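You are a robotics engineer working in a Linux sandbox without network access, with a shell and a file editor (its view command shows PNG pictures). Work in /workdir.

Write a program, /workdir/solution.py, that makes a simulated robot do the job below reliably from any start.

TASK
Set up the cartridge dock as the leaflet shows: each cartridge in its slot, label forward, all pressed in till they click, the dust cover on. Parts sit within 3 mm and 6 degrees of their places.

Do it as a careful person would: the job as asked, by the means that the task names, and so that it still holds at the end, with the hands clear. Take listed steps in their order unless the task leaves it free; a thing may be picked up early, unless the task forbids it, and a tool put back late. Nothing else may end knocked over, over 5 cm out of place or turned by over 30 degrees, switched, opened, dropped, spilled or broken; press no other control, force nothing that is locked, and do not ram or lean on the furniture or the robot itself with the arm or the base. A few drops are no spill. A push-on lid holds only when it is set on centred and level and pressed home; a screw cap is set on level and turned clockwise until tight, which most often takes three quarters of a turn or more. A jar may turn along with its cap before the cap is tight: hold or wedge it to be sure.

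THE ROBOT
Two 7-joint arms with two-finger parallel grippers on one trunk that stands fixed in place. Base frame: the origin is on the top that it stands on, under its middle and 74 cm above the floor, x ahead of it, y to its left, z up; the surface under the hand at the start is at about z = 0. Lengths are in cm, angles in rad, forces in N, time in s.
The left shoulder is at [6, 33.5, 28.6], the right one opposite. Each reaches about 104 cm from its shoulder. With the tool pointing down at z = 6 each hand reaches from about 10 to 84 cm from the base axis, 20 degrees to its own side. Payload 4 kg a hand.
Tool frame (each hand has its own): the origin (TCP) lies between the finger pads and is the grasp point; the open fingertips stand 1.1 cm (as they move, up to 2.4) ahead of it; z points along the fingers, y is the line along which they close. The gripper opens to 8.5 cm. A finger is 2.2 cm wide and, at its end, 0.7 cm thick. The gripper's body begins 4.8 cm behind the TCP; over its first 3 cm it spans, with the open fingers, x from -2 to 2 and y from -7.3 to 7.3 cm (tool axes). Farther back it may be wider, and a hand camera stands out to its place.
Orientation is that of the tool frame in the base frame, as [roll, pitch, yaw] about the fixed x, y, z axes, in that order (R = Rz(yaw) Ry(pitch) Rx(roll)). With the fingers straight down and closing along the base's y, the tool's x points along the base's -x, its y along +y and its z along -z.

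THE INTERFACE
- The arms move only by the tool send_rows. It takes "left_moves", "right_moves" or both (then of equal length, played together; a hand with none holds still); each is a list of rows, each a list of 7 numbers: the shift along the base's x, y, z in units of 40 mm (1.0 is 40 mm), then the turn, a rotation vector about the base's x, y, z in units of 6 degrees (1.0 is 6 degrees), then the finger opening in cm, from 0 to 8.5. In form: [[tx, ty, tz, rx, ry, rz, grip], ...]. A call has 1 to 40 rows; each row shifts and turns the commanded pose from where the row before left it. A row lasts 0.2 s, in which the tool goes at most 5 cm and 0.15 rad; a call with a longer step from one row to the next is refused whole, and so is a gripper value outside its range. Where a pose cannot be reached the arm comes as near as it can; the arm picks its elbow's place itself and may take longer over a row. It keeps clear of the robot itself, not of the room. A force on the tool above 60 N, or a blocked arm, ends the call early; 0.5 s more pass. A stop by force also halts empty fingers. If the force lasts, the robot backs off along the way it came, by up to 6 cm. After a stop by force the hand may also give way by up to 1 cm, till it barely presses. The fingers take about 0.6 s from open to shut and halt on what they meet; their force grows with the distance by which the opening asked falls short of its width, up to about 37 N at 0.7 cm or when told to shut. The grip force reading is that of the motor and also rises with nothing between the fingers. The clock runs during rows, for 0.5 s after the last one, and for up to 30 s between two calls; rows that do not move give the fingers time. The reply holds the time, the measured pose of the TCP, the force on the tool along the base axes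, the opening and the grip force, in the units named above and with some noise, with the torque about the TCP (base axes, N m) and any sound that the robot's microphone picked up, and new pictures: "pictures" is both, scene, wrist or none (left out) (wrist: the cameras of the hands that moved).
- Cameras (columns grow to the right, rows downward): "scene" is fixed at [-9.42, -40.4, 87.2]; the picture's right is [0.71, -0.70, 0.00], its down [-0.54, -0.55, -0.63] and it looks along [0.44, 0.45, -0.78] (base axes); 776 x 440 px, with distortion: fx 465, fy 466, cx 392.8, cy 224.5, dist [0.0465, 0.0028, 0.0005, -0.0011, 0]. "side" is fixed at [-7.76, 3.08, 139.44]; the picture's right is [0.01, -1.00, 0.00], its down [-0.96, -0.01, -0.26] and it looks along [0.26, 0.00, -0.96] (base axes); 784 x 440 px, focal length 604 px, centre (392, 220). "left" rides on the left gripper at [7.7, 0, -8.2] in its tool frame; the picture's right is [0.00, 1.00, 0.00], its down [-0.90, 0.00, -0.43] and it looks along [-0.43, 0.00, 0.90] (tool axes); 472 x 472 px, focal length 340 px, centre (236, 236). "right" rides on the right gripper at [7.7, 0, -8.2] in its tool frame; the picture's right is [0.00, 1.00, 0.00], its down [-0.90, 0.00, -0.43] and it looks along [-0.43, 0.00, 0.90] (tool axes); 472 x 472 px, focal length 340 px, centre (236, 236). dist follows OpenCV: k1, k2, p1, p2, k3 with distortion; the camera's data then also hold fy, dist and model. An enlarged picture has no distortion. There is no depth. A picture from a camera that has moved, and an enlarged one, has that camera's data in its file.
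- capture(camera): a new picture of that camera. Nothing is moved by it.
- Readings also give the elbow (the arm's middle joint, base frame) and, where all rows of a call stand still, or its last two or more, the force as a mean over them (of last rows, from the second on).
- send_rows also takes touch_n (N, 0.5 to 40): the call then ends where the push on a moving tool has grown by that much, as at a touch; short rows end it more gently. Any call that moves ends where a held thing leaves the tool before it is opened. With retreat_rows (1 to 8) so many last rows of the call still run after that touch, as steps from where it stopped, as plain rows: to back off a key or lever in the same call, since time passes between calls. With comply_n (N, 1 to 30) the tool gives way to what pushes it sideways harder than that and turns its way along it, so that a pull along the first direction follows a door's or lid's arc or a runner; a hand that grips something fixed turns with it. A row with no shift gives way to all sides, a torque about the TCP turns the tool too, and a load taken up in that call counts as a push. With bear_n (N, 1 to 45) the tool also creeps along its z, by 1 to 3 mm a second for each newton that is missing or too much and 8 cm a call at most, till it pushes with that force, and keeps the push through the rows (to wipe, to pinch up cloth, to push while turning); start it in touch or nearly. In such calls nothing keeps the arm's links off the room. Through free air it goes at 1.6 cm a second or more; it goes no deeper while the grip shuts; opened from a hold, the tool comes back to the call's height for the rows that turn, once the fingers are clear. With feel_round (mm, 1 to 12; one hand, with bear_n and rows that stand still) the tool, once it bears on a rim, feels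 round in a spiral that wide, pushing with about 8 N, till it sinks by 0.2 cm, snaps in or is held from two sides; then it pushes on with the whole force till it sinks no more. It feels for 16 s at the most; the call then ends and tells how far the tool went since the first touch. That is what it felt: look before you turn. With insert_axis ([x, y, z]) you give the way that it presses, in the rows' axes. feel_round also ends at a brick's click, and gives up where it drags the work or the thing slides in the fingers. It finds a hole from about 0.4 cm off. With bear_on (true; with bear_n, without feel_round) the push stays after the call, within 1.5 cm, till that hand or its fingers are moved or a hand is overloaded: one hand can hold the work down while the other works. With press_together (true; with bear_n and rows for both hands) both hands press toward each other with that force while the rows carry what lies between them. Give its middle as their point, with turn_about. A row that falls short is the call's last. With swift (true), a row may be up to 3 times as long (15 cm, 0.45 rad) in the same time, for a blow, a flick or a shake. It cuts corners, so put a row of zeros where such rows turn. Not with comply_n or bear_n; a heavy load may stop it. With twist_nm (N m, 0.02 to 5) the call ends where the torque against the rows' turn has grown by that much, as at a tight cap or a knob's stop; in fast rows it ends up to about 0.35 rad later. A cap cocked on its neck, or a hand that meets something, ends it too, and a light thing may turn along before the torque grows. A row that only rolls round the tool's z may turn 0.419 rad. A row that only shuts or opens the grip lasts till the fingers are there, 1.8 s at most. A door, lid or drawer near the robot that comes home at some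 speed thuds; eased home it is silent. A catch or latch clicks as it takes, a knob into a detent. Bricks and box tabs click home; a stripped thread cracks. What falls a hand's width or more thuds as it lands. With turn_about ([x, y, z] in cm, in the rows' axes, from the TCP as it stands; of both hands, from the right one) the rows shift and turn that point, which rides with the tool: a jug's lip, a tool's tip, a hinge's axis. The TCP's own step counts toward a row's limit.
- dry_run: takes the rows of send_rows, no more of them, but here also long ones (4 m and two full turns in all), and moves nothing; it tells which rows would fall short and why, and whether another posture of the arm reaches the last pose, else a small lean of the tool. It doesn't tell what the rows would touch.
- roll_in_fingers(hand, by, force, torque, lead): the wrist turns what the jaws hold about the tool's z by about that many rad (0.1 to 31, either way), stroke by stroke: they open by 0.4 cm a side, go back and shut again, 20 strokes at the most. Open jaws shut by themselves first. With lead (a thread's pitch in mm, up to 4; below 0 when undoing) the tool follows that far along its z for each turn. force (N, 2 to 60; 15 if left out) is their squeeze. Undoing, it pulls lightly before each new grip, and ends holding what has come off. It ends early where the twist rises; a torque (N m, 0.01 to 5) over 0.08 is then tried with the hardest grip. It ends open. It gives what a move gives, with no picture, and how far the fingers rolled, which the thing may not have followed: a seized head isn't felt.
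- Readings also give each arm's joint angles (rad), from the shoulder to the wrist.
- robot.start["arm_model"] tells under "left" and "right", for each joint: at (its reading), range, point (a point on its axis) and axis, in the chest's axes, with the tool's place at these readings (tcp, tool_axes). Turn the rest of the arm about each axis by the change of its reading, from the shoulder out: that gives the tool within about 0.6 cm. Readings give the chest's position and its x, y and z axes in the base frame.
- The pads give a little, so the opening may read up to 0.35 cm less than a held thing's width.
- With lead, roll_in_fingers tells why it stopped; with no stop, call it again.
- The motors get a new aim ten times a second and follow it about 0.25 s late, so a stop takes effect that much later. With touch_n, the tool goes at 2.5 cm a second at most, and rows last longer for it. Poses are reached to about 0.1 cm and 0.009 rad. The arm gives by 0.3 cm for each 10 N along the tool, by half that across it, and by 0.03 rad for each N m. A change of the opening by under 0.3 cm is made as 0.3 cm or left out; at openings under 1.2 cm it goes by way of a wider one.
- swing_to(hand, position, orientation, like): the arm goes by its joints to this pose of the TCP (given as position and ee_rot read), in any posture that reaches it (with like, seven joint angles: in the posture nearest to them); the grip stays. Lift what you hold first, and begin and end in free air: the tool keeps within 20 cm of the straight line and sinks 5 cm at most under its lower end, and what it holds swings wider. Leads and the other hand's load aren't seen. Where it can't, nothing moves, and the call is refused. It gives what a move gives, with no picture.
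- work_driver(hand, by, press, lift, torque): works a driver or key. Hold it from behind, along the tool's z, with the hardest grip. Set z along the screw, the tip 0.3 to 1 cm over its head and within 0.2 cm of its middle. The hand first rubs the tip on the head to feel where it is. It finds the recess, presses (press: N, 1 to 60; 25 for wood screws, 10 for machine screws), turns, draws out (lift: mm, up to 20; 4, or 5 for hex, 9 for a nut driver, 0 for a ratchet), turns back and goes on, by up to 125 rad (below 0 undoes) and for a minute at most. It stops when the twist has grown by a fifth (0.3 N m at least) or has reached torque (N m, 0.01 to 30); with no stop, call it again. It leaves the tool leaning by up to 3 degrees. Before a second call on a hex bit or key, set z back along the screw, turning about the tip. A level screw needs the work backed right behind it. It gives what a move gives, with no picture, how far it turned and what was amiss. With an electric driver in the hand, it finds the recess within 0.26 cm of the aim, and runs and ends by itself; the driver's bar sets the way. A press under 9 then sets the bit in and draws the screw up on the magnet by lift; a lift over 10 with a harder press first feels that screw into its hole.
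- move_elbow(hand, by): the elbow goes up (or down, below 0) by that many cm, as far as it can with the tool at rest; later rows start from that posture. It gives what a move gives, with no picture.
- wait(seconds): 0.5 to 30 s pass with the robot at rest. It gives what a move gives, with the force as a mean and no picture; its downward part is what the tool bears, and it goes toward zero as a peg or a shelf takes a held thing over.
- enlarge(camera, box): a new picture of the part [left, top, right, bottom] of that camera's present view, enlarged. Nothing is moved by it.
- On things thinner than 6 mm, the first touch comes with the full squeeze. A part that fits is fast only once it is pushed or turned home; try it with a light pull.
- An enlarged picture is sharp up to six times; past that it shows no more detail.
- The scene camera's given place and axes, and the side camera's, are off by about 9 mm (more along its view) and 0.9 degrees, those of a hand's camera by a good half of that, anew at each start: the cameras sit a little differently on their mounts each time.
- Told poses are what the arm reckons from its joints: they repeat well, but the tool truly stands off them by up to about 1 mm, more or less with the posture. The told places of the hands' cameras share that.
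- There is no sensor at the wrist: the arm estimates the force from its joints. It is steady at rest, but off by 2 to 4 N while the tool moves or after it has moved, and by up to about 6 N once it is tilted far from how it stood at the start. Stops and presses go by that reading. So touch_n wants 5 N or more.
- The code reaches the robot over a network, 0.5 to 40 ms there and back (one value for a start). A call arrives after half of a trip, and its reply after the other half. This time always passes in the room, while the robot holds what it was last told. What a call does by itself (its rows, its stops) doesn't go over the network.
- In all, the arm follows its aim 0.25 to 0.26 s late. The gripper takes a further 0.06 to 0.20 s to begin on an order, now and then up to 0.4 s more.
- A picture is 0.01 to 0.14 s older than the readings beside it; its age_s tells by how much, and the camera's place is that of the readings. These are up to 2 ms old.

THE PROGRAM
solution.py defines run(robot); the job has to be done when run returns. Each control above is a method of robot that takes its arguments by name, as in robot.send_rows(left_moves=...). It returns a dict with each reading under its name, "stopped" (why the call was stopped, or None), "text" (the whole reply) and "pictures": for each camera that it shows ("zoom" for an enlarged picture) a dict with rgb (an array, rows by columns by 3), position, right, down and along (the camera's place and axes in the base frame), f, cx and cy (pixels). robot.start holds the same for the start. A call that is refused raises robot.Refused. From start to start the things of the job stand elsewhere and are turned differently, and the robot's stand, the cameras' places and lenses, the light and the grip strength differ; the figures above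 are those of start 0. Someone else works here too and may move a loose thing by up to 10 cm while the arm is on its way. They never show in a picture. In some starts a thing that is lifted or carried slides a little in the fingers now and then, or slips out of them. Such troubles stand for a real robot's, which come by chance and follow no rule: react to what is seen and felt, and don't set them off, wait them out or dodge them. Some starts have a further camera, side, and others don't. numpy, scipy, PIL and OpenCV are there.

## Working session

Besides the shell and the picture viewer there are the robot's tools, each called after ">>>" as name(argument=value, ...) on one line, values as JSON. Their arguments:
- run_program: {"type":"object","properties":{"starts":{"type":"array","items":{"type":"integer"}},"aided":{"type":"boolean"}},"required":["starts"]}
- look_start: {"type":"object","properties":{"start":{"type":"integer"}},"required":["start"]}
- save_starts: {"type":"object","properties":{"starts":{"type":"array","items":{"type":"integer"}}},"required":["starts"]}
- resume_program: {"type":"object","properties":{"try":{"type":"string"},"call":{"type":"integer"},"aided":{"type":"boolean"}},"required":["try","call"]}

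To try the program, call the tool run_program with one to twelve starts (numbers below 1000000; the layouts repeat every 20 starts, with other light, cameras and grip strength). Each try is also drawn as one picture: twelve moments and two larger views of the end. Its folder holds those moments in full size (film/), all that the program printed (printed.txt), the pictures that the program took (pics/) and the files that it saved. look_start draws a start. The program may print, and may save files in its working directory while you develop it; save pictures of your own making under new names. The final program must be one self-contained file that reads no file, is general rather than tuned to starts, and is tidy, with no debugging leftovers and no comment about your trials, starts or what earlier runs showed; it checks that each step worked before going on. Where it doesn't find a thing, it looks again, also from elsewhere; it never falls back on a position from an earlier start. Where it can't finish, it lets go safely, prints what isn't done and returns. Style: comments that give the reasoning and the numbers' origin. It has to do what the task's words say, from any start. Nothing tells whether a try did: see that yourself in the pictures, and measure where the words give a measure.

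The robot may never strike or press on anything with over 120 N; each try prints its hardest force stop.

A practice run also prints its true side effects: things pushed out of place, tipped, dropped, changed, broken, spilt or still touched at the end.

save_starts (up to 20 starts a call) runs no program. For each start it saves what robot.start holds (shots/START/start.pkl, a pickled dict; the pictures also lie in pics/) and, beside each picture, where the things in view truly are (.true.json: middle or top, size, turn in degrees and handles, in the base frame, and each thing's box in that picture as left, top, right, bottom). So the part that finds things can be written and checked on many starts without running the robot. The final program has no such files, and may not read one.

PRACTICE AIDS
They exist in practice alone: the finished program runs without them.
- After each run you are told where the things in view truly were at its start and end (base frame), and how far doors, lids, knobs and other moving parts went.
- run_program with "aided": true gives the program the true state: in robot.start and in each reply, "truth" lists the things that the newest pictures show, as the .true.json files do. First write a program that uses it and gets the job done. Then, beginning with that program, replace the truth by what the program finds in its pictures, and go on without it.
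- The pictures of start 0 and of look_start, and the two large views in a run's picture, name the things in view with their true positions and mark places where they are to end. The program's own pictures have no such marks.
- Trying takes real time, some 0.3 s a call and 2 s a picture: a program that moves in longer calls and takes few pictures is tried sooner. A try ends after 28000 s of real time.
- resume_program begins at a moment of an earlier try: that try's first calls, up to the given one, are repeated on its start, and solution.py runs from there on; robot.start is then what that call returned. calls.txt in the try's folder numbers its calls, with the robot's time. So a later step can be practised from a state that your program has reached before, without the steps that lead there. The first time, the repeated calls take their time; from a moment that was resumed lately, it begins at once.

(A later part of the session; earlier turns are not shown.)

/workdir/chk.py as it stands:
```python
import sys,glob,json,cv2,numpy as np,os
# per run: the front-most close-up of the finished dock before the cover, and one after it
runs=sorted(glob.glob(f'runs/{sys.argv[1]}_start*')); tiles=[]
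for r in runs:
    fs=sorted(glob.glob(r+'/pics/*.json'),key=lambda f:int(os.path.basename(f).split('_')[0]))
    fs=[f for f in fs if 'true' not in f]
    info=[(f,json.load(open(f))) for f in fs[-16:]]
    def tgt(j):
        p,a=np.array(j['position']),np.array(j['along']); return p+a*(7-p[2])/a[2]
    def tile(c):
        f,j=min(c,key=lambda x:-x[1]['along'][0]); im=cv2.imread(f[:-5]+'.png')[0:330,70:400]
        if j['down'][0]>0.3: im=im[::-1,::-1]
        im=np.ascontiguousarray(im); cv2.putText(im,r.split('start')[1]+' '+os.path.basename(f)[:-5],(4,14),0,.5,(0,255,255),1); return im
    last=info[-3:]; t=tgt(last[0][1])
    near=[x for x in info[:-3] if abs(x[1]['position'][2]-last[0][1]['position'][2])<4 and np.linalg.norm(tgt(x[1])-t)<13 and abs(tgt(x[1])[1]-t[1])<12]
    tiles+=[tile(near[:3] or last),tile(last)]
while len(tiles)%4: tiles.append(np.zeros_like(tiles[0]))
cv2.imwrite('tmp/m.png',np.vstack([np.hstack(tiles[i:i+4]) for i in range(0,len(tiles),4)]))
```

>>> run_program(starts=[7200,7201,7202,7203,7204,7205,7206,7207,7208,7209])

```text
start 7200: the program ran to its end; ended at 990 s after 586 calls; force stops 0; side effects: none; picture: runs/033_start7200/film.png
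truly, at the start (base frame, cm): dust cover middle [39.8, 39.5, 4.3], turned -153.0 degrees; purple design cartridge middle [23.7, 35.4, 1.7], turned 174.0 degrees; yellow design cartridge middle [34.9, -14.0, 1.7], turned -32.0 degrees; green design cartridge middle [28.4, 23.4, 1.7], turned 159.0 degrees; red design cartridge middle [25.2, -20.5, 1.7], turned 2.0 degrees; blue design cartridge middle [12.3, 18.7, 0.8], turned 128.0 degrees; orange design cartridge middle [17.3, -1.6, 1.7], turned 158.0 degrees; link stick middle [22.0, 8.0, 3.2], turned -90.0 degrees; selector knob middle [20.1, -30.5, 0.9], turned -14.0 degrees; cartridge dock middle [36.0, 8.0, 3.2], turned -90.0 degrees; blue project board middle [32.5, 8.0, 1.0], turned -90.0 degrees; dock leaflet middle [60.1, 8.3, 13.3], turned -90.0 degrees
truly, at the end (base frame, cm): dust cover middle [36.0, 10.4, 7.7], turned -90.0 degrees; purple design cartridge middle [38.3, 15.8, 5.7], turned -90.0 degrees; yellow design cartridge middle [38.3, 10.4, 5.7], turned -90.0 degrees; green design cartridge middle [38.3, 5.0, 5.7], turned -90.0 degrees; red design cartridge middle [33.7, 15.8, 5.7], turned -90.0 degrees; blue design cartridge middle [33.7, 10.4, 5.7], turned -90.0 degrees; orange design cartridge middle [33.7, 5.0, 5.7], turned -90.0 degrees; link stick middle [39.0, -1.4, 5.2], turned -90.0 degrees; selector knob middle [33.2, -1.4, 5.3], turned -15.0 degrees
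The dock is set up.

start 7201: the program ran to its end; ended at 968 s after 567 calls; force stops 0; side effects: none; picture: runs/033_start7201/film.png
truly, at the start (base frame, cm): dust cover middle [44.0, 34.6, 4.3], turned -80.0 degrees; purple design cartridge middle [18.0, -6.5, 1.7], turned -177.0 degrees; yellow design cartridge middle [28.2, -23.4, 1.7], turned 93.0 degrees; green design cartridge middle [27.2, 25.0, 3.7], turned -167.0 degrees; red design cartridge middle [13.8, 15.5, 1.1], turned 93.0 degrees; blue design cartridge middle [24.1, -0.2, 1.7], turned -58.0 degrees; orange design cartridge middle [13.7, -21.1, 1.2], turned 121.0 degrees; link stick middle [22.0, 3.0, 3.2], turned -90.0 degrees; selector knob middle [17.9, -33.9, 0.9], turned -131.0 degrees; dock leaflet middle [60.2, 1.0, 13.3], turned -90.0 degrees; cartridge dock middle [36.0, 3.0, 3.2], turned -90.0 degrees; blue project board middle [32.5, 3.0, 1.0], turned -90.0 degrees
truly, at the end (base frame, cm): dust cover middle [36.1, 5.3, 7.7], turned -90.0 degrees; purple design cartridge middle [38.3, 10.8, 5.7], turned -90.0 degrees; yellow design cartridge middle [38.3, 5.4, 5.7], turned -90.0 degrees; green design cartridge middle [38.3, 0.0, 5.7], turned -90.0 degrees; red design cartridge middle [33.7, 10.8, 5.7], turned -90.0 degrees; blue design cartridge middle [33.7, 5.4, 5.7], turned -90.0 degrees; orange design cartridge middle [33.7, 0.0, 5.7], turned -90.0 degrees; link stick middle [39.0, -6.4, 5.2], turned -90.0 degrees; selector knob middle [33.2, -6.4, 5.3], turned -143.0 degrees
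The dock is set up.

start 7202: the program ran to its end; ended at 1079 s after 627 calls; force stops 0; side effects: none; picture: runs/033_start7202/film.png
truly, at the start (base frame, cm): dust cover middle [41.0, 30.5, 4.3], turned -90.0 degrees; purple design cartridge middle [26.4, 34.8, 1.7], turned -95.0 degrees; yellow design cartridge middle [27.3, -17.5, 1.7], turned 111.0 degrees; green design cartridge middle [50.1, 35.1, 1.3], turned -88.0 degrees; red design cartridge middle [18.3, 14.5, 1.7], turned 180.0 degrees; blue design cartridge middle [23.5, 28.7, 3.7], turned 152.0 degrees; orange design cartridge middle [19.3, 5.0, 1.7], turned -93.0 degrees; link stick middle [22.0, 8.0, 3.2], turned -90.0 degrees; selector knob middle [19.2, -25.8, 1.5], turned -141.0 degrees; dock leaflet middle [59.5, 8.0, 13.3], turned -90.0 degrees; cartridge dock middle [36.0, 8.0, 3.2], turned -90.0 degrees; blue project board middle [32.5, 8.0, 1.0], turned -90.0 degrees
truly, at the end (base frame, cm): dust cover middle [36.0, 10.4, 7.7], turned -90.0 degrees; purple design cartridge middle [38.3, 15.8, 5.7], turned -90.0 degrees; yellow design cartridge middle [38.3, 10.4, 5.7], turned -90.0 degrees; green design cartridge middle [38.3, 5.0, 5.7], turned -90.0 degrees; red design cartridge middle [33.7, 15.8, 5.7], turned -90.0 degrees; blue design cartridge middle [33.7, 10.4, 5.7], turned -90.0 degrees; orange design cartridge middle [33.7, 5.1, 5.7], turned -90.0 degrees; link stick middle [39.0, -1.4, 5.2], turned -90.0 degrees; selector knob middle [33.2, -1.4, 5.3], turned -118.0 degrees
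Setback: the link stick is not where it was.
Setback: the knob is not where it was.
The dock is set up.

start 7203: the program ran to its end; ended at 1112 s after 654 calls; force stops 0; side effects: none; picture: runs/033_start7203/film.png
truly, at the start (base frame, cm): dust cover middle [47.2, 38.6, 4.0], turned 158.0 degrees; purple design cartridge middle [14.0, 19.3, 1.2], turned -45.0 degrees; yellow design cartridge middle [30.8, -20.9, 1.7], turned -142.0 degrees; green design cartridge middle [30.8, 34.5, 1.7], turned -51.0 degrees; red design cartridge middle [15.1, 0.4, 1.4], turned -100.0 degrees; blue design cartridge middle [26.9, 23.9, 1.7], turned -111.0 degrees; orange design cartridge middle [17.1, 11.7, 1.7], turned -13.0 degrees; link stick middle [22.0, 8.0, 3.2], turned -90.0 degrees; selector knob middle [20.5, -29.9, 0.9], turned 102.0 degrees; cartridge dock middle [36.0, 8.0, 3.2], turned -90.0 degrees; dock leaflet middle [59.9, 7.8, 13.3], turned -89.0 degrees; blue project board middle [32.5, 8.0, 1.0], turned -90.0 degrees
truly, at the end (base frame, cm): dust cover middle [35.9, 10.3, 7.7], turned 90.0 degrees; purple design cartridge middle [38.3, 15.8, 5.7], turned -90.0 degrees; yellow design cartridge middle [38.3, 10.5, 5.7], turned -90.0 degrees; green design cartridge middle [38.3, 5.0, 5.7], turned -90.0 degrees; red design cartridge middle [33.6, 15.8, 5.7], turned -90.0 degrees; blue design cartridge middle [33.7, 10.4, 5.7], turned -90.0 degrees; orange design cartridge middle [33.7, 5.0, 5.7], turned -90.0 degrees; link stick middle [39.0, -1.4, 5.2], turned -90.0 degrees; selector knob middle [33.2, -1.4, 5.3], turned 103.0 degrees
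Setback: the purple cartridge slipped out of the right hand.
Setback: the red cartridge is not where it was.
The dock is set up.

start 7204: the program ran to its end; ended at 1054 s after 598 calls; force stops 0; side effects: none; picture: runs/033_start7204/film.png
truly, at the start (base frame, cm): dust cover middle [41.0, 20.5, 4.3], turned -90.0 degrees; purple design cartridge middle [23.3, 24.3, 1.7], turned 105.0 degrees; yellow design cartridge middle [34.5, -31.1, 1.7], turned -76.0 degrees; green design cartridge middle [30.2, 24.4, 1.7], turned 165.0 degrees; red design cartridge middle [18.0, -23.3, 1.7], turned 150.0 degrees; blue design cartridge middle [21.6, 19.1, 3.7], turned -172.0 degrees; orange design cartridge middle [18.5, -3.1, 1.7], turned -179.0 degrees; link stick middle [22.0, -2.0, 3.2], turned -90.0 degrees; selector knob middle [17.5, -33.3, 1.8], turned 83.0 degrees; dock leaflet middle [59.9, 2.5, 13.3], turned -89.0 degrees; cartridge dock middle [36.0, -2.0, 3.2], turned -90.0 degrees; blue project board middle [32.5, -2.0, 1.0], turned -90.0 degrees
truly, at the end (base frame, cm): dust cover middle [35.9, 0.3, 7.7], turned -90.0 degrees; purple design cartridge middle [38.3, 5.8, 5.7], turned -90.0 degrees; yellow design cartridge middle [38.3, 0.4, 5.7], turned -90.0 degrees; green design cartridge middle [38.3, -5.0, 5.7], turned -90.0 degrees; red design cartridge middle [33.7, 5.8, 5.7], turned -90.0 degrees; blue design cartridge middle [33.7, 0.4, 5.7], turned -90.0 degrees; orange design cartridge middle [33.7, -5.0, 5.7], turned -90.0 degrees; link stick middle [39.0, -11.4, 5.2], turned -90.0 degrees; selector knob middle [33.2, -11.4, 5.3], turned 63.0 degrees
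Setback: the red cartridge slipped out of the left hand.
The dock is set up.

start 7205: the program ran to its end; ended at 990 s after 577 calls; force stops 0; side effects: none; picture: runs/033_start7205/film.png
truly, at the start (base frame, cm): dust cover middle [41.0, 30.5, 4.3], turned -90.0 degrees; purple design cartridge middle [26.2, 16.8, 1.7], turned 166.0 degrees; yellow design cartridge middle [27.5, -2.1, 1.7], turned 0.0 degrees; green design cartridge middle [31.4, 37.3, 1.7], turned 129.0 degrees; red design cartridge middle [18.4, 20.8, 1.7], turned -81.0 degrees; blue design cartridge middle [23.7, 30.0, 1.7], turned -91.0 degrees; orange design cartridge middle [12.8, 7.8, 0.8], turned 86.0 degrees; link stick middle [22.0, 8.0, 3.2], turned -90.0 degrees; selector knob middle [11.7, -21.2, 0.9], turned 52.0 degrees; dock leaflet middle [60.1, 6.9, 13.3], turned -91.0 degrees; cartridge dock middle [36.0, 8.0, 3.2], turned -90.0 degrees; blue project board middle [32.5, 8.0, 1.0], turned -90.0 degrees
truly, at the end (base frame, cm): dust cover middle [36.0, 10.4, 7.7], turned -90.0 degrees; purple design cartridge middle [38.3, 15.8, 5.7], turned -90.0 degrees; yellow design cartridge middle [38.3, 10.4, 5.7], turned -90.0 degrees; green design cartridge middle [38.2, 5.0, 5.7], turned -90.0 degrees; red design cartridge middle [33.7, 15.9, 5.7], turned -90.0 degrees; blue design cartridge middle [33.7, 10.4, 5.7], turned -90.0 degrees; orange design cartridge middle [33.6, 5.0, 5.7], turned -90.0 degrees; link stick middle [38.9, -1.4, 5.2], turned -90.0 degrees; selector knob middle [33.1, -1.4, 5.3], turned 67.0 degrees
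The dock is set up.

start 7206: the program ran to its end; ended at 954 s after 553 calls; force stops 0; side effects: none; picture: runs/033_start7206/film.png
truly, at the start (base frame, cm): dust cover middle [34.3, 39.2, 4.3], turned -9.0 degrees; purple design cartridge middle [15.9, 18.4, 1.6], turned -122.0 degrees; yellow design cartridge middle [38.9, -14.0, 1.7], turned -75.0 degrees; green design cartridge middle [26.9, 24.3, 1.7], turned 39.0 degrees; red design cartridge middle [25.3, 18.7, 3.7], turned -95.0 degrees; blue design cartridge middle [27.0, 8.4, 1.7], turned 83.0 degrees; orange design cartridge middle [25.2, -24.5, 1.7], turned 161.0 degrees; link stick middle [22.0, 8.0, 3.2], turned -90.0 degrees; selector knob middle [10.7, -19.2, 0.9], turned 16.0 degrees; cartridge dock middle [36.0, 8.0, 3.2], turned -90.0 degrees; dock leaflet middle [59.5, 8.0, 13.3], turned -90.0 degrees; blue project board middle [32.5, 8.0, 1.0], turned -90.0 degrees
truly, at the end (base frame, cm): dust cover middle [35.8, 10.5, 7.7], turned -91.0 degrees; purple design cartridge middle [38.3, 15.8, 5.7], turned -90.0 degrees; yellow design cartridge middle [38.2, 10.4, 5.7], turned -91.0 degrees; green design cartridge middle [38.1, 5.1, 5.8], turned -91.0 degrees; red design cartridge middle [33.7, 15.8, 5.7], turned -91.0 degrees; blue design cartridge middle [33.6, 10.4, 5.7], turned -90.0 degrees; orange design cartridge middle [33.5, 5.0, 5.7], turned -91.0 degrees; link stick middle [38.8, -1.4, 5.2], turned -91.0 degrees; selector knob middle [33.0, -1.4, 5.3], turned 16.0 degrees
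The dock is set up.

start 7207: the program ran to its end; ended at 1073 s after 634 calls; force stops 0; side effects: none; picture: runs/033_start7207/film.png
truly, at the start (base frame, cm): dust cover middle [43.0, 39.7, 4.3], turned 74.0 degrees; purple design cartridge middle [18.7, 30.9, 1.7], turned -94.0 degrees; yellow design cartridge middle [33.8, -16.6, 1.7], turned 39.0 degrees; green design cartridge middle [28.4, 31.8, 1.7], turned 93.0 degrees; red design cartridge middle [18.9, -16.3, 1.7], turned 110.0 degrees; blue design cartridge middle [14.8, 20.8, 1.3], turned 59.0 degrees; orange design cartridge middle [24.4, 22.4, 3.7], turned 38.0 degrees; link stick middle [22.0, 8.0, 3.2], turned -90.0 degrees; selector knob middle [16.7, -26.1, 1.4], turned 26.0 degrees; dock leaflet middle [59.5, 8.0, 13.3], turned -90.0 degrees; cartridge dock middle [36.0, 8.0, 3.2], turned -90.0 degrees; blue project board middle [32.5, 8.0, 1.0], turned -90.0 degrees
truly, at the end (base frame, cm): dust cover middle [36.1, 10.4, 7.7], turned 90.0 degrees; purple design cartridge middle [38.3, 15.8, 5.7], turned -90.0 degrees; yellow design cartridge middle [38.3, 10.4, 5.7], turned -90.0 degrees; green design cartridge middle [38.3, 5.0, 5.7], turned -91.0 degrees; red design cartridge middle [33.7, 15.8, 5.7], turned -90.0 degrees; blue design cartridge middle [33.7, 10.4, 5.7], turned -90.0 degrees; orange design cartridge middle [33.7, 5.0, 5.7], turned -90.0 degrees; link stick middle [39.0, -1.4, 5.2], turned -90.0 degrees; selector knob middle [33.2, -1.4, 5.3], turned 28.0 degrees
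Setback: the green cartridge did not go home.
Setback: the link stick slipped out of the right hand.
The dock is set up.

start 7208: the program ran to its end; ended at 1082 s after 608 calls; force stops 0; side effects: none; picture: runs/033_start7208/film.png
truly, at the start (base frame, cm): dust cover middle [40.0, 30.5, 4.3], turned -81.0 degrees; purple design cartridge middle [20.6, -10.1, 3.7], turned 150.0 degrees; yellow design cartridge middle [26.1, -19.5, 1.7], turned 173.0 degrees; green design cartridge middle [30.5, 23.0, 3.7], turned 0.0 degrees; red design cartridge middle [26.0, -2.5, 1.7], turned 176.0 degrees; blue design cartridge middle [20.3, 26.1, 1.7], turned 119.0 degrees; orange design cartridge middle [13.2, 0.9, 0.8], turned -175.0 degrees; link stick middle [22.0, 3.0, 3.2], turned -90.0 degrees; selector knob middle [21.8, -30.9, 1.4], turned 146.0 degrees; dock leaflet middle [59.5, 3.0, 13.3], turned -90.0 degrees; cartridge dock middle [36.0, 3.0, 3.2], turned -90.0 degrees; blue project board middle [32.5, 3.0, 1.0], turned -90.0 degrees
truly, at the end (base frame, cm): dust cover middle [35.9, 5.5, 7.7], turned -90.0 degrees; purple design cartridge middle [38.3, 10.8, 5.7], turned -90.0 degrees; yellow design cartridge middle [38.3, 5.4, 5.7], turned -90.0 degrees; green design cartridge middle [38.3, 0.0, 5.7], turned -90.0 degrees; red design cartridge middle [33.7, 10.8, 5.7], turned -90.0 degrees; blue design cartridge middle [33.7, 5.4, 5.7], turned -90.0 degrees; orange design cartridge middle [33.7, 0.0, 5.7], turned -90.0 degrees; link stick middle [39.0, -6.4, 5.2], turned -90.0 degrees; selector knob middle [33.2, -6.4, 5.3], turned 142.0 degrees
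Setback: the blue cartridge is not where it was.
The dock is set up.

start 7209: the program ran to its end; ended at 1076 s after 641 calls; force stops 0; side effects: none; picture: runs/033_start7209/film.png
truly, at the start (base frame, cm): dust cover middle [30.6, 37.8, 4.3], turned -166.0 degrees; purple design cartridge middle [14.9, 7.1, 1.3], turned 134.0 degrees; yellow design cartridge middle [29.8, -18.3, 1.7], turned 162.0 degrees; green design cartridge middle [49.3, 36.2, 1.5], turned -126.0 degrees; red design cartridge middle [18.3, -4.9, 1.7], turned 0.0 degrees; blue design cartridge middle [16.3, 19.1, 1.7], turned -114.0 degrees; orange design cartridge middle [12.1, -16.6, 0.8], turned 125.0 degrees; link stick middle [22.0, 8.0, 3.2], turned -90.0 degrees; selector knob middle [18.3, -25.7, 1.5], turned 2.0 degrees; dock leaflet middle [59.5, 8.0, 13.3], turned -90.0 degrees; cartridge dock middle [36.0, 8.0, 3.2], turned -90.0 degrees; blue project board middle [32.5, 8.0, 1.0], turned -90.0 degrees
truly, at the end (base frame, cm): dust cover middle [35.9, 10.4, 7.7], turned -90.0 degrees; purple design cartridge middle [38.3, 15.8, 5.7], turned -90.0 degrees; yellow design cartridge middle [38.3, 10.4, 5.7], turned -90.0 degrees; green design cartridge middle [38.3, 5.0, 5.7], turned -90.0 degrees; red design cartridge middle [33.7, 15.8, 5.7], turned -89.0 degrees; blue design cartridge middle [33.7, 10.4, 5.7], turned -90.0 degrees; orange design cartridge middle [33.7, 5.0, 5.7], turned -90.0 degrees; link stick middle [39.0, -1.3, 5.2], turned -90.0 degrees; selector knob middle [33.2, -1.4, 5.3], turned -4.0 degrees
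Setback: the green cartridge slipped out of the left hand.
The dock is set up.
```

```bash
cd /workdir; export OMP_NUM_THREADS=1 OPENBLAS_NUM_THREADS=1; cp solution.py final_033.py; python chk.py 033
```

```text
(no output)
```

View /workdir/tmp/m.png

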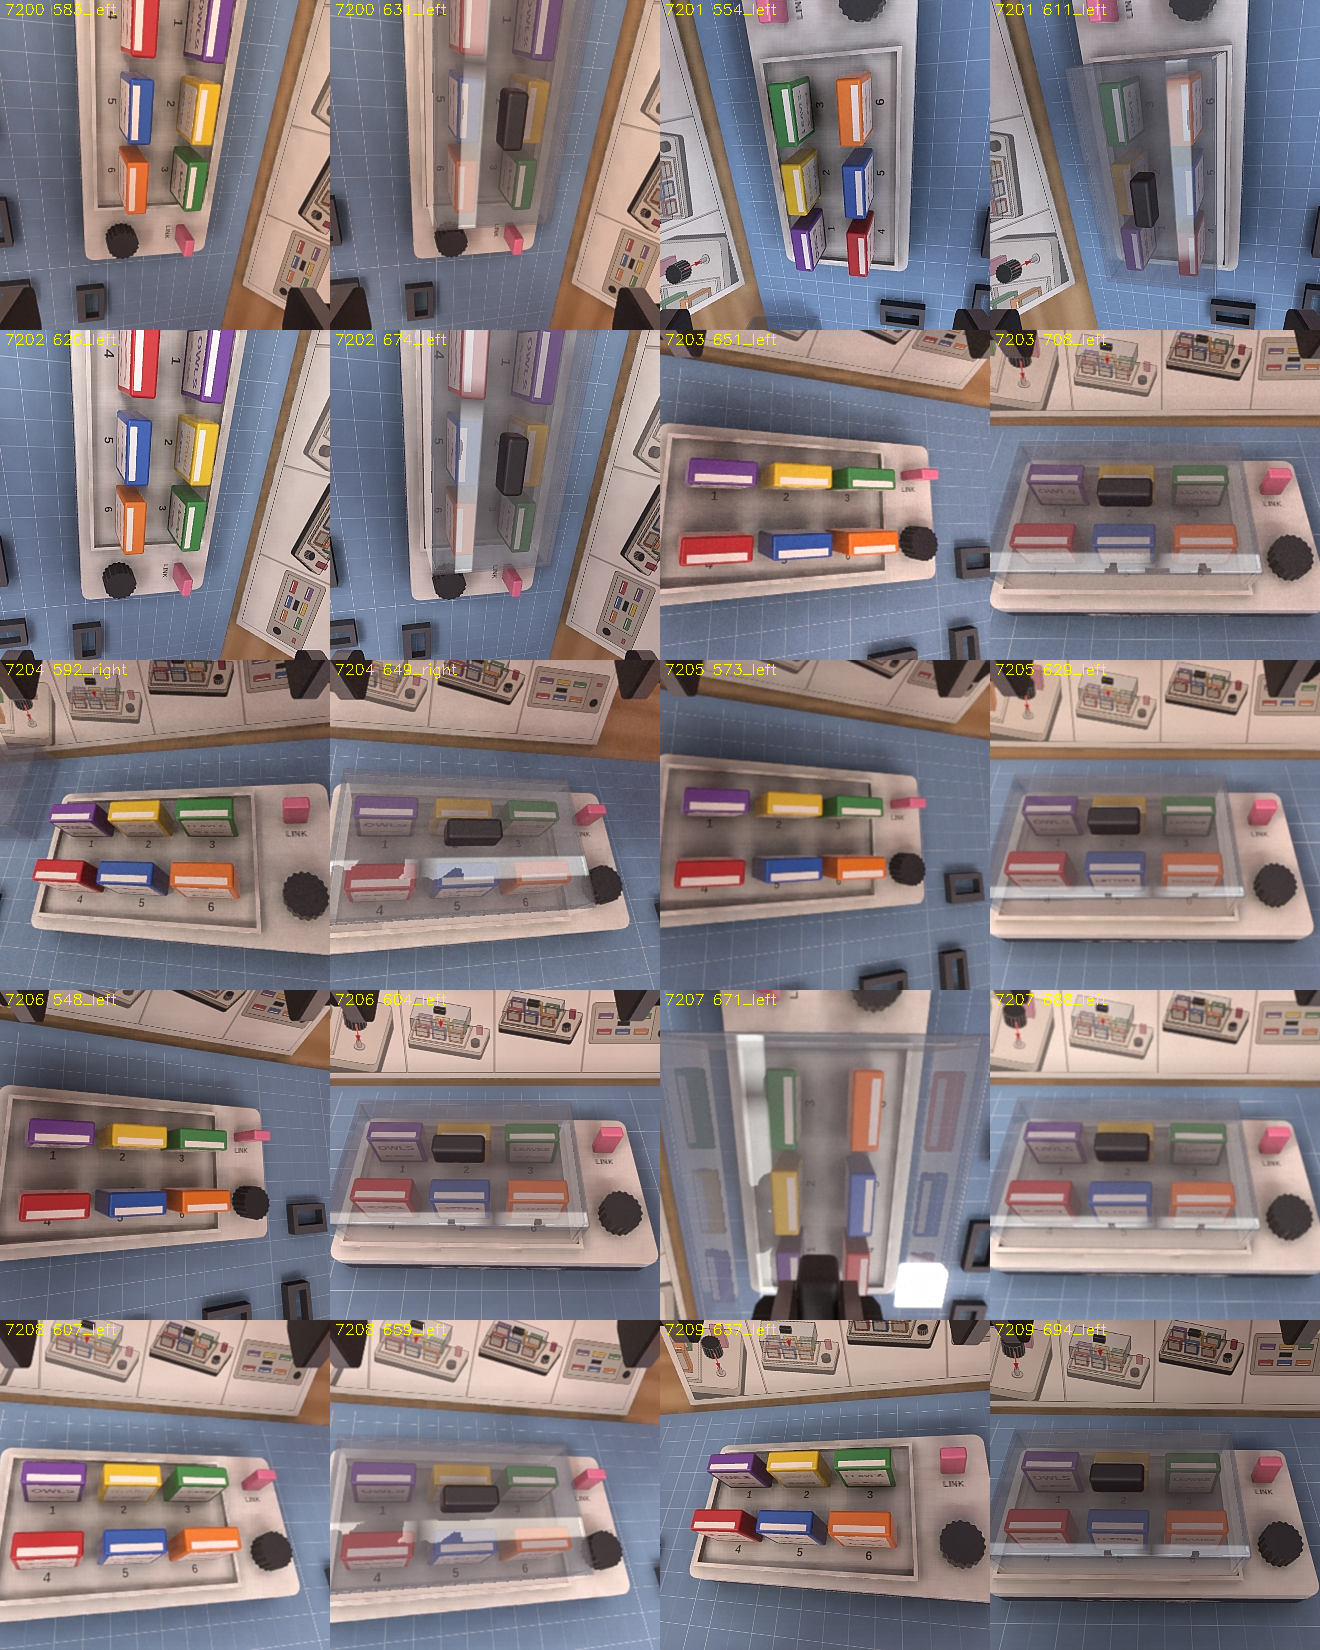

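>>> run_program(starts=[88610,88611,88612,88613,88614,88615,88616,88617,88618,88619])

```text
start 88610: the program ran to its end; ended at 1066 s after 612 calls; force stops 0; side effects: none; picture: runs/034_start88610/film.png
truly, at the start (base frame, cm): dust cover middle [41.0, 30.5, 4.3], turned -90.0 degrees; purple design cartridge middle [14.0, -4.6, 1.2], turned 13.0 degrees; yellow design cartridge middle [30.6, -17.4, 1.7], turned 105.0 degrees; green design cartridge middle [29.3, 35.9, 1.7], turned -10.0 degrees; red design cartridge middle [15.6, -9.9, 1.5], turned -76.0 degrees; blue design cartridge middle [15.2, 33.7, 1.4], turned 28.0 degrees; orange design cartridge middle [22.6, 4.3, 1.7], turned 89.0 degrees; link stick middle [22.0, 8.0, 3.2], turned -90.0 degrees; selector knob middle [14.1, -28.6, 0.9], turned 159.0 degrees; dock leaflet middle [59.5, 8.0, 13.3], turned -90.0 degrees; cartridge dock middle [36.0, 8.0, 3.2], turned -90.0 degrees; blue project board middle [32.5, 8.0, 1.0], turned -90.0 degrees
truly, at the end (base frame, cm): dust cover middle [36.0, 10.4, 7.7], turned -90.0 degrees; purple design cartridge middle [38.3, 15.8, 5.7], turned -90.0 degrees; yellow design cartridge middle [38.3, 10.4, 5.7], turned -90.0 degrees; green design cartridge middle [38.3, 5.0, 5.7], turned -90.0 degrees; red design cartridge middle [33.7, 15.8, 5.7], turned -90.0 degrees; blue design cartridge middle [33.7, 10.4, 5.7], turned -90.0 degrees; orange design cartridge middle [33.7, 5.1, 5.7], turned -91.0 degrees; link stick middle [39.0, -1.4, 5.2], turned -90.0 degrees; selector knob middle [33.2, -1.4, 5.3], turned 174.0 degrees
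Setback: the green cartridge is not where it was.
The dock is set up.

start 88611: the program ran to its end; ended at 992 s after 592 calls; force stops 0; side effects: none; picture: runs/034_start88611/film.png
truly, at the start (base frame, cm): dust cover middle [41.0, 30.5, 4.3], turned -90.0 degrees; purple design cartridge middle [17.9, 27.9, 1.7], turned -168.0 degrees; yellow design cartridge middle [28.1, -7.3, 1.7], turned -103.0 degrees; green design cartridge middle [31.4, 37.1, 1.7], turned 138.0 degrees; red design cartridge middle [15.5, -1.3, 1.5], turned -144.0 degrees; blue design cartridge middle [16.3, 5.8, 1.7], turned 86.0 degrees; orange design cartridge middle [20.3, -13.7, 1.7], turned -104.0 degrees; link stick middle [22.0, 8.0, 3.2], turned -90.0 degrees; selector knob middle [19.4, -20.7, 1.8], turned 25.0 degrees; dock leaflet middle [60.0, 20.5, 13.3], turned -90.0 degrees; cartridge dock middle [36.0, 8.0, 3.2], turned -90.0 degrees; blue project board middle [32.5, 8.0, 1.0], turned -90.0 degrees
truly, at the end (base frame, cm): dust cover middle [36.0, 10.3, 7.7], turned -90.0 degrees; purple design cartridge middle [38.3, 15.8, 5.7], turned -90.0 degrees; yellow design cartridge middle [38.3, 10.4, 5.7], turned -90.0 degrees; green design cartridge middle [38.3, 5.0, 5.7], turned -90.0 degrees; red design cartridge middle [33.7, 15.8, 5.7], turned -90.0 degrees; blue design cartridge middle [33.7, 10.4, 5.7], turned -90.0 degrees; orange design cartridge middle [33.7, 5.0, 5.7], turned -90.0 degrees; link stick middle [39.0, -1.4, 5.2], turned -90.0 degrees; selector knob middle [33.2, -1.4, 5.3], turned 74.0 degrees
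Setback: the orange cartridge is not where it was.
The dock is set up.

start 88612: the program ran to its end; ended at 1082 s after 600 calls; force stops 0; side effects: none; picture: runs/034_start88612/film.png
truly, at the start (base frame, cm): dust cover middle [39.4, 31.9, 4.3], turned -88.0 degrees; purple design cartridge middle [23.0, 26.1, 1.7], turned 58.0 degrees; yellow design cartridge middle [30.9, -23.8, 1.7], turned -58.0 degrees; green design cartridge middle [30.0, 18.6, 1.7], turned 90.0 degrees; red design cartridge middle [26.7, -6.4, 1.7], turned -84.0 degrees; blue design cartridge middle [12.7, 23.9, 0.8], turned -87.0 degrees; orange design cartridge middle [15.4, -8.4, 1.4], turned 164.0 degrees; link stick middle [22.0, 3.0, 3.2], turned -90.0 degrees; selector knob middle [19.8, -24.6, 1.8], turned -132.0 degrees; dock leaflet middle [59.5, 3.0, 13.3], turned -90.0 degrees; cartridge dock middle [36.0, 3.0, 3.2], turned -90.0 degrees; blue project board middle [32.5, 3.0, 1.0], turned -90.0 degrees
truly, at the end (base frame, cm): dust cover middle [35.9, 5.4, 7.7], turned -90.0 degrees; purple design cartridge middle [38.3, 10.8, 5.7], turned -91.0 degrees; yellow design cartridge middle [38.3, 5.4, 5.7], turned -90.0 degrees; green design cartridge middle [38.2, 0.1, 5.7], turned -90.0 degrees; red design cartridge middle [33.7, 10.9, 5.7], turned -90.0 degrees; blue design cartridge middle [33.6, 5.5, 5.7], turned -90.0 degrees; orange design cartridge middle [33.6, 0.1, 5.7], turned -90.0 degrees; link stick middle [38.9, -6.4, 5.2], turned -90.0 degrees; selector knob middle [33.1, -6.3, 5.3], turned -113.0 degrees
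Setback: the knob is not where it was.
The dock is set up.

start 88613: the program ran to its end; ended at 1112 s after 650 calls; force stops 0; side effects: none; picture: runs/034_start88613/film.png
truly, at the start (base frame, cm): dust cover middle [41.0, 25.5, 4.3], turned -90.0 degrees; purple design cartridge middle [13.8, -1.9, 1.1], turned 101.0 degrees; yellow design cartridge middle [27.6, -6.4, 1.7], turned -5.0 degrees; green design cartridge middle [31.2, 28.8, 1.7], turned -177.0 degrees; red design cartridge middle [25.2, 28.5, 1.7], turned 166.0 degrees; blue design cartridge middle [19.4, 0.2, 1.7], turned 35.0 degrees; orange design cartridge middle [25.0, -25.2, 1.7], turned -114.0 degrees; link stick middle [22.0, 3.0, 3.2], turned -90.0 degrees; selector knob middle [22.9, -33.5, 0.9], turned 68.0 degrees; dock leaflet middle [60.1, 4.7, 13.3], turned -91.0 degrees; cartridge dock middle [36.0, 3.0, 3.2], turned -90.0 degrees; blue project board middle [32.5, 3.0, 1.0], turned -90.0 degrees
truly, at the end (base frame, cm): dust cover middle [36.1, 5.5, 7.7], turned -90.0 degrees; purple design cartridge middle [38.3, 10.8, 5.7], turned -90.0 degrees; yellow design cartridge middle [38.3, 5.4, 5.7], turned -90.0 degrees; green design cartridge middle [38.3, 0.0, 5.7], turned -90.0 degrees; red design cartridge middle [33.7, 10.8, 5.7], turned -90.0 degrees; blue design cartridge middle [33.7, 5.4, 5.7], turned -90.0 degrees; orange design cartridge middle [33.7, 0.0, 5.7], turned -90.0 degrees; link stick middle [39.0, -6.4, 5.2], turned -90.0 degrees; selector knob middle [33.2, -6.4, 5.3], turned 84.0 degrees
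Setback: the yellow cartridge slipped out of the left hand.
Setback: the yellow cartridge is not where it was.
Setback: the dust cover did not go home.
The dock is set up.

start 88614: the program ran to its end; ended at 965 s after 576 calls; force stops 0; side effects: none; picture: runs/034_start88614/film.png
truly, at the start (base frame, cm): dust cover middle [41.0, 30.5, 4.3], turned -90.0 degrees; purple design cartridge middle [16.8, 22.2, 1.7], turned -118.0 degrees; yellow design cartridge middle [34.5, -16.3, 1.7], turned -109.0 degrees; green design cartridge middle [28.3, 35.4, 1.7], turned 44.0 degrees; red design cartridge middle [21.8, 21.0, 3.7], turned 137.0 degrees; blue design cartridge middle [16.2, 10.2, 1.7], turned -122.0 degrees; orange design cartridge middle [24.0, -5.9, 3.7], turned -170.0 degrees; link stick middle [22.0, 8.0, 3.2], turned -90.0 degrees; selector knob middle [15.5, -29.4, 0.9], turned -111.0 degrees; dock leaflet middle [60.1, 5.3, 13.3], turned -90.0 degrees; cartridge dock middle [36.0, 8.0, 3.2], turned -90.0 degrees; blue project board middle [32.5, 8.0, 1.0], turned -90.0 degrees
truly, at the end (base frame, cm): dust cover middle [36.0, 10.5, 7.7], turned -90.0 degrees; purple design cartridge middle [38.3, 15.8, 5.7], turned -90.0 degrees; yellow design cartridge middle [38.3, 10.4, 5.7], turned -90.0 degrees; green design cartridge middle [38.3, 5.0, 5.7], turned -90.0 degrees; red design cartridge middle [33.7, 15.8, 5.7], turned -90.0 degrees; blue design cartridge middle [33.7, 10.4, 5.7], turned -90.0 degrees; orange design cartridge middle [33.7, 5.0, 5.7], turned -90.0 degrees; link stick middle [39.0, -1.4, 5.2], turned -90.0 degrees; selector knob middle [33.2, -1.4, 5.3], turned -96.0 degrees
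Setback: the green cartridge is not where it was.
The dock is set up.

start 88615: the program ran to its end; ended at 1003 s after 595 calls; force stops 0; side effects: none; picture: runs/034_start88615/film.png
truly, at the start (base frame, cm): dust cover middle [41.0, 25.5, 4.3], turned -90.0 degrees; purple design cartridge middle [17.5, -11.8, 1.7], turned 153.0 degrees; yellow design cartridge middle [31.0, -13.7, 3.7], turned 169.0 degrees; green design cartridge middle [31.2, 27.5, 1.7], turned -122.0 degrees; red design cartridge middle [16.8, 15.1, 1.7], turned 179.0 degrees; blue design cartridge middle [19.9, 25.7, 1.7], turned -46.0 degrees; orange design cartridge middle [25.4, -31.0, 1.4], turned -162.0 degrees; link stick middle [22.0, 3.0, 3.2], turned -90.0 degrees; selector knob middle [23.0, -24.5, 1.8], turned -90.0 degrees; dock leaflet middle [59.5, 3.0, 13.3], turned -90.0 degrees; cartridge dock middle [36.0, 3.0, 3.2], turned -90.0 degrees; blue project board middle [32.5, 3.0, 1.0], turned -90.0 degrees
truly, at the end (base frame, cm): dust cover middle [36.0, 5.3, 7.7], turned -90.0 degrees; purple design cartridge middle [38.3, 10.8, 5.7], turned -90.0 degrees; yellow design cartridge middle [38.3, 5.4, 5.7], turned -90.0 degrees; green design cartridge middle [38.3, 0.0, 5.7], turned -90.0 degrees; red design cartridge middle [33.7, 10.8, 5.7], turned -90.0 degrees; blue design cartridge middle [33.7, 5.4, 5.7], turned -90.0 degrees; orange design cartridge middle [33.7, 0.0, 5.7], turned -90.0 degrees; link stick middle [39.0, -6.4, 5.2], turned -90.0 degrees; selector knob middle [33.2, -6.4, 5.3], turned -55.0 degrees
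Setback: the green cartridge is not where it was.
The dock is set up.

start 88616: the program ran to its end; ended at 1099 s after 632 calls; force stops 0; side effects: none; picture: runs/034_start88616/film.png
truly, at the start (base frame, cm): dust cover middle [41.4, 23.3, 4.3], turned -93.0 degrees; purple design cartridge middle [14.0, 16.5, 1.3], turned 149.0 degrees; yellow design cartridge middle [34.3, -31.3, 1.7], turned -126.0 degrees; green design cartridge middle [30.5, 28.1, 1.7], turned 105.0 degrees; red design cartridge middle [18.3, 13.3, 1.7], turned 3.0 degrees; blue design cartridge middle [15.3, 22.0, 1.5], turned -140.0 degrees; orange design cartridge middle [14.5, -21.7, 1.3], turned -65.0 degrees; link stick middle [22.0, -2.0, 3.2], turned -90.0 degrees; selector knob middle [21.6, -31.9, 1.8], turned -176.0 degrees; dock leaflet middle [59.5, -2.0, 13.3], turned -90.0 degrees; cartridge dock middle [36.0, -2.0, 3.2], turned -90.0 degrees; blue project board middle [32.5, -2.0, 1.0], turned -90.0 degrees
truly, at the end (base frame, cm): dust cover middle [35.9, 0.3, 7.7], turned -90.0 degrees; purple design cartridge middle [38.3, 5.8, 5.7], turned -90.0 degrees; yellow design cartridge middle [38.3, 0.4, 5.7], turned -90.0 degrees; green design cartridge middle [38.3, -5.0, 5.7], turned -90.0 degrees; red design cartridge middle [33.7, 5.8, 5.7], turned -90.0 degrees; blue design cartridge middle [33.7, 0.4, 5.7], turned -90.0 degrees; orange design cartridge middle [33.7, -5.0, 5.7], turned -90.0 degrees; link stick middle [39.0, -11.4, 5.2], turned -90.0 degrees; selector knob middle [33.2, -11.4, 5.3], turned -167.0 degrees
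The dock is set up.

start 88617: the program ran to its end; ended at 996 s after 571 calls; force stops 0; side effects: none; picture: runs/034_start88617/film.png
truly, at the start (base frame, cm): dust cover middle [39.9, 32.2, 4.3], turned 86.0 degrees; purple design cartridge middle [25.6, 4.2, 1.7], turned 108.0 degrees; yellow design cartridge middle [30.3, -19.2, 1.7], turned -70.0 degrees; green design cartridge middle [27.7, 24.2, 1.7], turned -121.0 degrees; red design cartridge middle [17.4, 20.8, 1.7], turned -35.0 degrees; blue design cartridge middle [25.5, 36.7, 1.7], turned 37.0 degrees; orange design cartridge middle [25.3, -5.2, 1.7], turned 168.0 degrees; link stick middle [22.0, 8.0, 3.2], turned -90.0 degrees; selector knob middle [15.5, -24.1, 1.4], turned 112.0 degrees; dock leaflet middle [59.5, 8.0, 13.3], turned -90.0 degrees; cartridge dock middle [36.0, 8.0, 3.2], turned -90.0 degrees; blue project board middle [32.5, 8.0, 1.0], turned -90.0 degrees
truly, at the end (base frame, cm): dust cover middle [35.8, 10.3, 7.7], turned 89.0 degrees; purple design cartridge middle [38.3, 15.7, 5.7], turned -91.0 degrees; yellow design cartridge middle [38.1, 10.4, 5.7], turned -91.0 degrees; green design cartridge middle [38.0, 5.0, 5.7], turned -91.0 degrees; red design cartridge middle [33.7, 15.9, 5.7], turned -91.0 degrees; blue design cartridge middle [33.5, 10.5, 5.7], turned -91.0 degrees; orange design cartridge middle [33.4, 5.1, 5.7], turned -91.0 degrees; link stick middle [38.6, -1.5, 5.2], turned -91.0 degrees; selector knob middle [32.8, -1.3, 5.3], turned 166.0 degrees
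The dock is set up.

start 88618: the program ran to its end; ended at 932 s after 570 calls; force stops 0; side effects: none; picture: runs/034_start88618/film.png
truly, at the start (base frame, cm): dust cover middle [41.0, 30.5, 4.3], turned -90.0 degrees; purple design cartridge middle [14.4, -7.2, 1.2], turned -72.0 degrees; yellow design cartridge middle [35.8, -18.6, 1.7], turned -93.0 degrees; green design cartridge middle [26.9, 32.5, 1.7], turned 23.0 degrees; red design cartridge middle [19.3, 3.5, 1.7], turned -81.0 degrees; blue design cartridge middle [19.3, 33.3, 1.7], turned 77.0 degrees; orange design cartridge middle [24.8, -5.9, 1.7], turned -99.0 degrees; link stick middle [22.0, 8.0, 3.2], turned -90.0 degrees; selector knob middle [17.1, -23.0, 1.8], turned 89.0 degrees; dock leaflet middle [59.7, 10.4, 13.3], turned -90.0 degrees; cartridge dock middle [36.0, 8.0, 3.2], turned -90.0 degrees; blue project board middle [32.5, 8.0, 1.0], turned -90.0 degrees
truly, at the end (base frame, cm): dust cover middle [36.0, 10.5, 7.7], turned -90.0 degrees; purple design cartridge middle [38.3, 15.8, 5.7], turned -90.0 degrees; yellow design cartridge middle [38.3, 10.4, 5.7], turned -90.0 degrees; green design cartridge middle [38.3, 5.0, 5.7], turned -90.0 degrees; red design cartridge middle [33.7, 15.8, 5.7], turned -90.0 degrees; blue design cartridge middle [33.7, 10.4, 5.7], turned -90.0 degrees; orange design cartridge middle [33.7, 5.0, 5.7], turned -90.0 degrees; link stick middle [39.0, -1.4, 5.2], turned -90.0 degrees; selector knob middle [33.2, -1.4, 5.3], turned 125.0 degrees
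The dock is set up.

start 88619: the program ran to its end; ended at 1097 s after 623 calls; force stops 0; side effects: none; picture: runs/034_start88619/film.png
truly, at the start (base frame, cm): dust cover middle [46.4, 39.2, 4.1], turned -93.0 degrees; purple design cartridge middle [17.5, -16.0, 1.7], turned -119.0 degrees; yellow design cartridge middle [33.1, -20.8, 1.7], turned -124.0 degrees; green design cartridge middle [30.8, 34.8, 1.7], turned -6.0 degrees; red design cartridge middle [18.0, 21.5, 1.7], turned 129.0 degrees; blue design cartridge middle [14.9, 27.4, 1.3], turned -178.0 degrees; orange design cartridge middle [19.9, 14.6, 3.7], turned -58.0 degrees; link stick middle [22.0, 8.0, 3.2], turned -90.0 degrees; selector knob middle [15.5, -25.1, 1.4], turned 34.0 degrees; cartridge dock middle [36.0, 8.0, 3.2], turned -90.0 degrees; blue project board middle [32.5, 8.0, 1.0], turned -90.0 degrees; dock leaflet middle [59.5, 8.0, 13.3], turned -90.0 degrees
truly, at the end (base frame, cm): dust cover middle [35.9, 10.5, 7.7], turned -90.0 degrees; purple design cartridge middle [38.2, 15.8, 5.7], turned -89.0 degrees; yellow design cartridge middle [38.2, 10.4, 5.7], turned -90.0 degrees; green design cartridge middle [38.3, 5.0, 5.7], turned -90.0 degrees; red design cartridge middle [33.6, 15.8, 5.7], turned -90.0 degrees; blue design cartridge middle [33.6, 10.4, 5.7], turned -90.0 degrees; orange design cartridge middle [33.7, 5.0, 5.7], turned -90.0 degrees; link stick middle [39.0, -1.4, 5.2], turned -90.0 degrees; selector knob middle [33.2, -1.4, 5.3], turned 56.0 degrees
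Setback: the blue cartridge is not where it was.
The dock is set up.
```

```bash
cd /workdir; export OMP_NUM_THREADS=1 OPENBLAS_NUM_THREADS=1; python - <<'E'
import glob
for d in sorted(glob.glob('runs/03[34]_*')):
    L=[l.split() for l in open(d+'/calls.txt')]
    t=[float(l[1]) for l in L]
    print(d[5:], [(int(L[i][0]), round(t[i]-t[i-1],1)) for i in range(1,len(L)) if L[i][3]=='send_rows' and L[i-1][3]=='send_rows' and t[i]-t[i-1]>4.0])
E
cat lg.sh; python chk.py 034
```

```text
033_start7200 [(449, 5.4)]
033_start7201 [(222, 4.6), (420, 4.6), (551, 6.4)]
033_start7202 []
033_start7203 [(640, 11.6)]
033_start7204 [(448, 4.2), (581, 17.2)]
033_start7205 [(563, 17.2)]
033_start7206 [(173, 4.7), (238, 5.2), (489, 8.2), (539, 8.9)]
033_start7207 [(241, 5.6), (569, 4.4)]
033_start7208 [(541, 17.8), (593, 10.4)]
033_start7209 []
034_start88610 []
034_start88611 []
034_start88612 [(534, 8.3)]
034_start88613 [(618, 16.9), (635, 16.5)]
034_start88614 [(560, 8.3)]
034_start88615 [(456, 4.4), (580, 17.2)]
034_start88616 []
034_start88617 [(506, 17.5), (557, 15.2)]
034_start88618 [(168, 5.0), (505, 4.3), (556, 4.4)]
034_start88619 [(609, 16.9)]
grep -v "confirm ->\|  gap \|FEEL\|REFUSED\|posture differs\|SETBACK in \(take\|insert\|hand_over\)\|  recover$" runs/$1/log.txt | sed 's/stopped in row//; s/send_rows //; s/it sank and bears again, or is held from two sides; the comm[a-z ]*/sank/; s/the force on the tool changed by as much as was asked[a-z; ]*/touch/; s/ cartridge//g' | cut -c1-${2:-200}
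```

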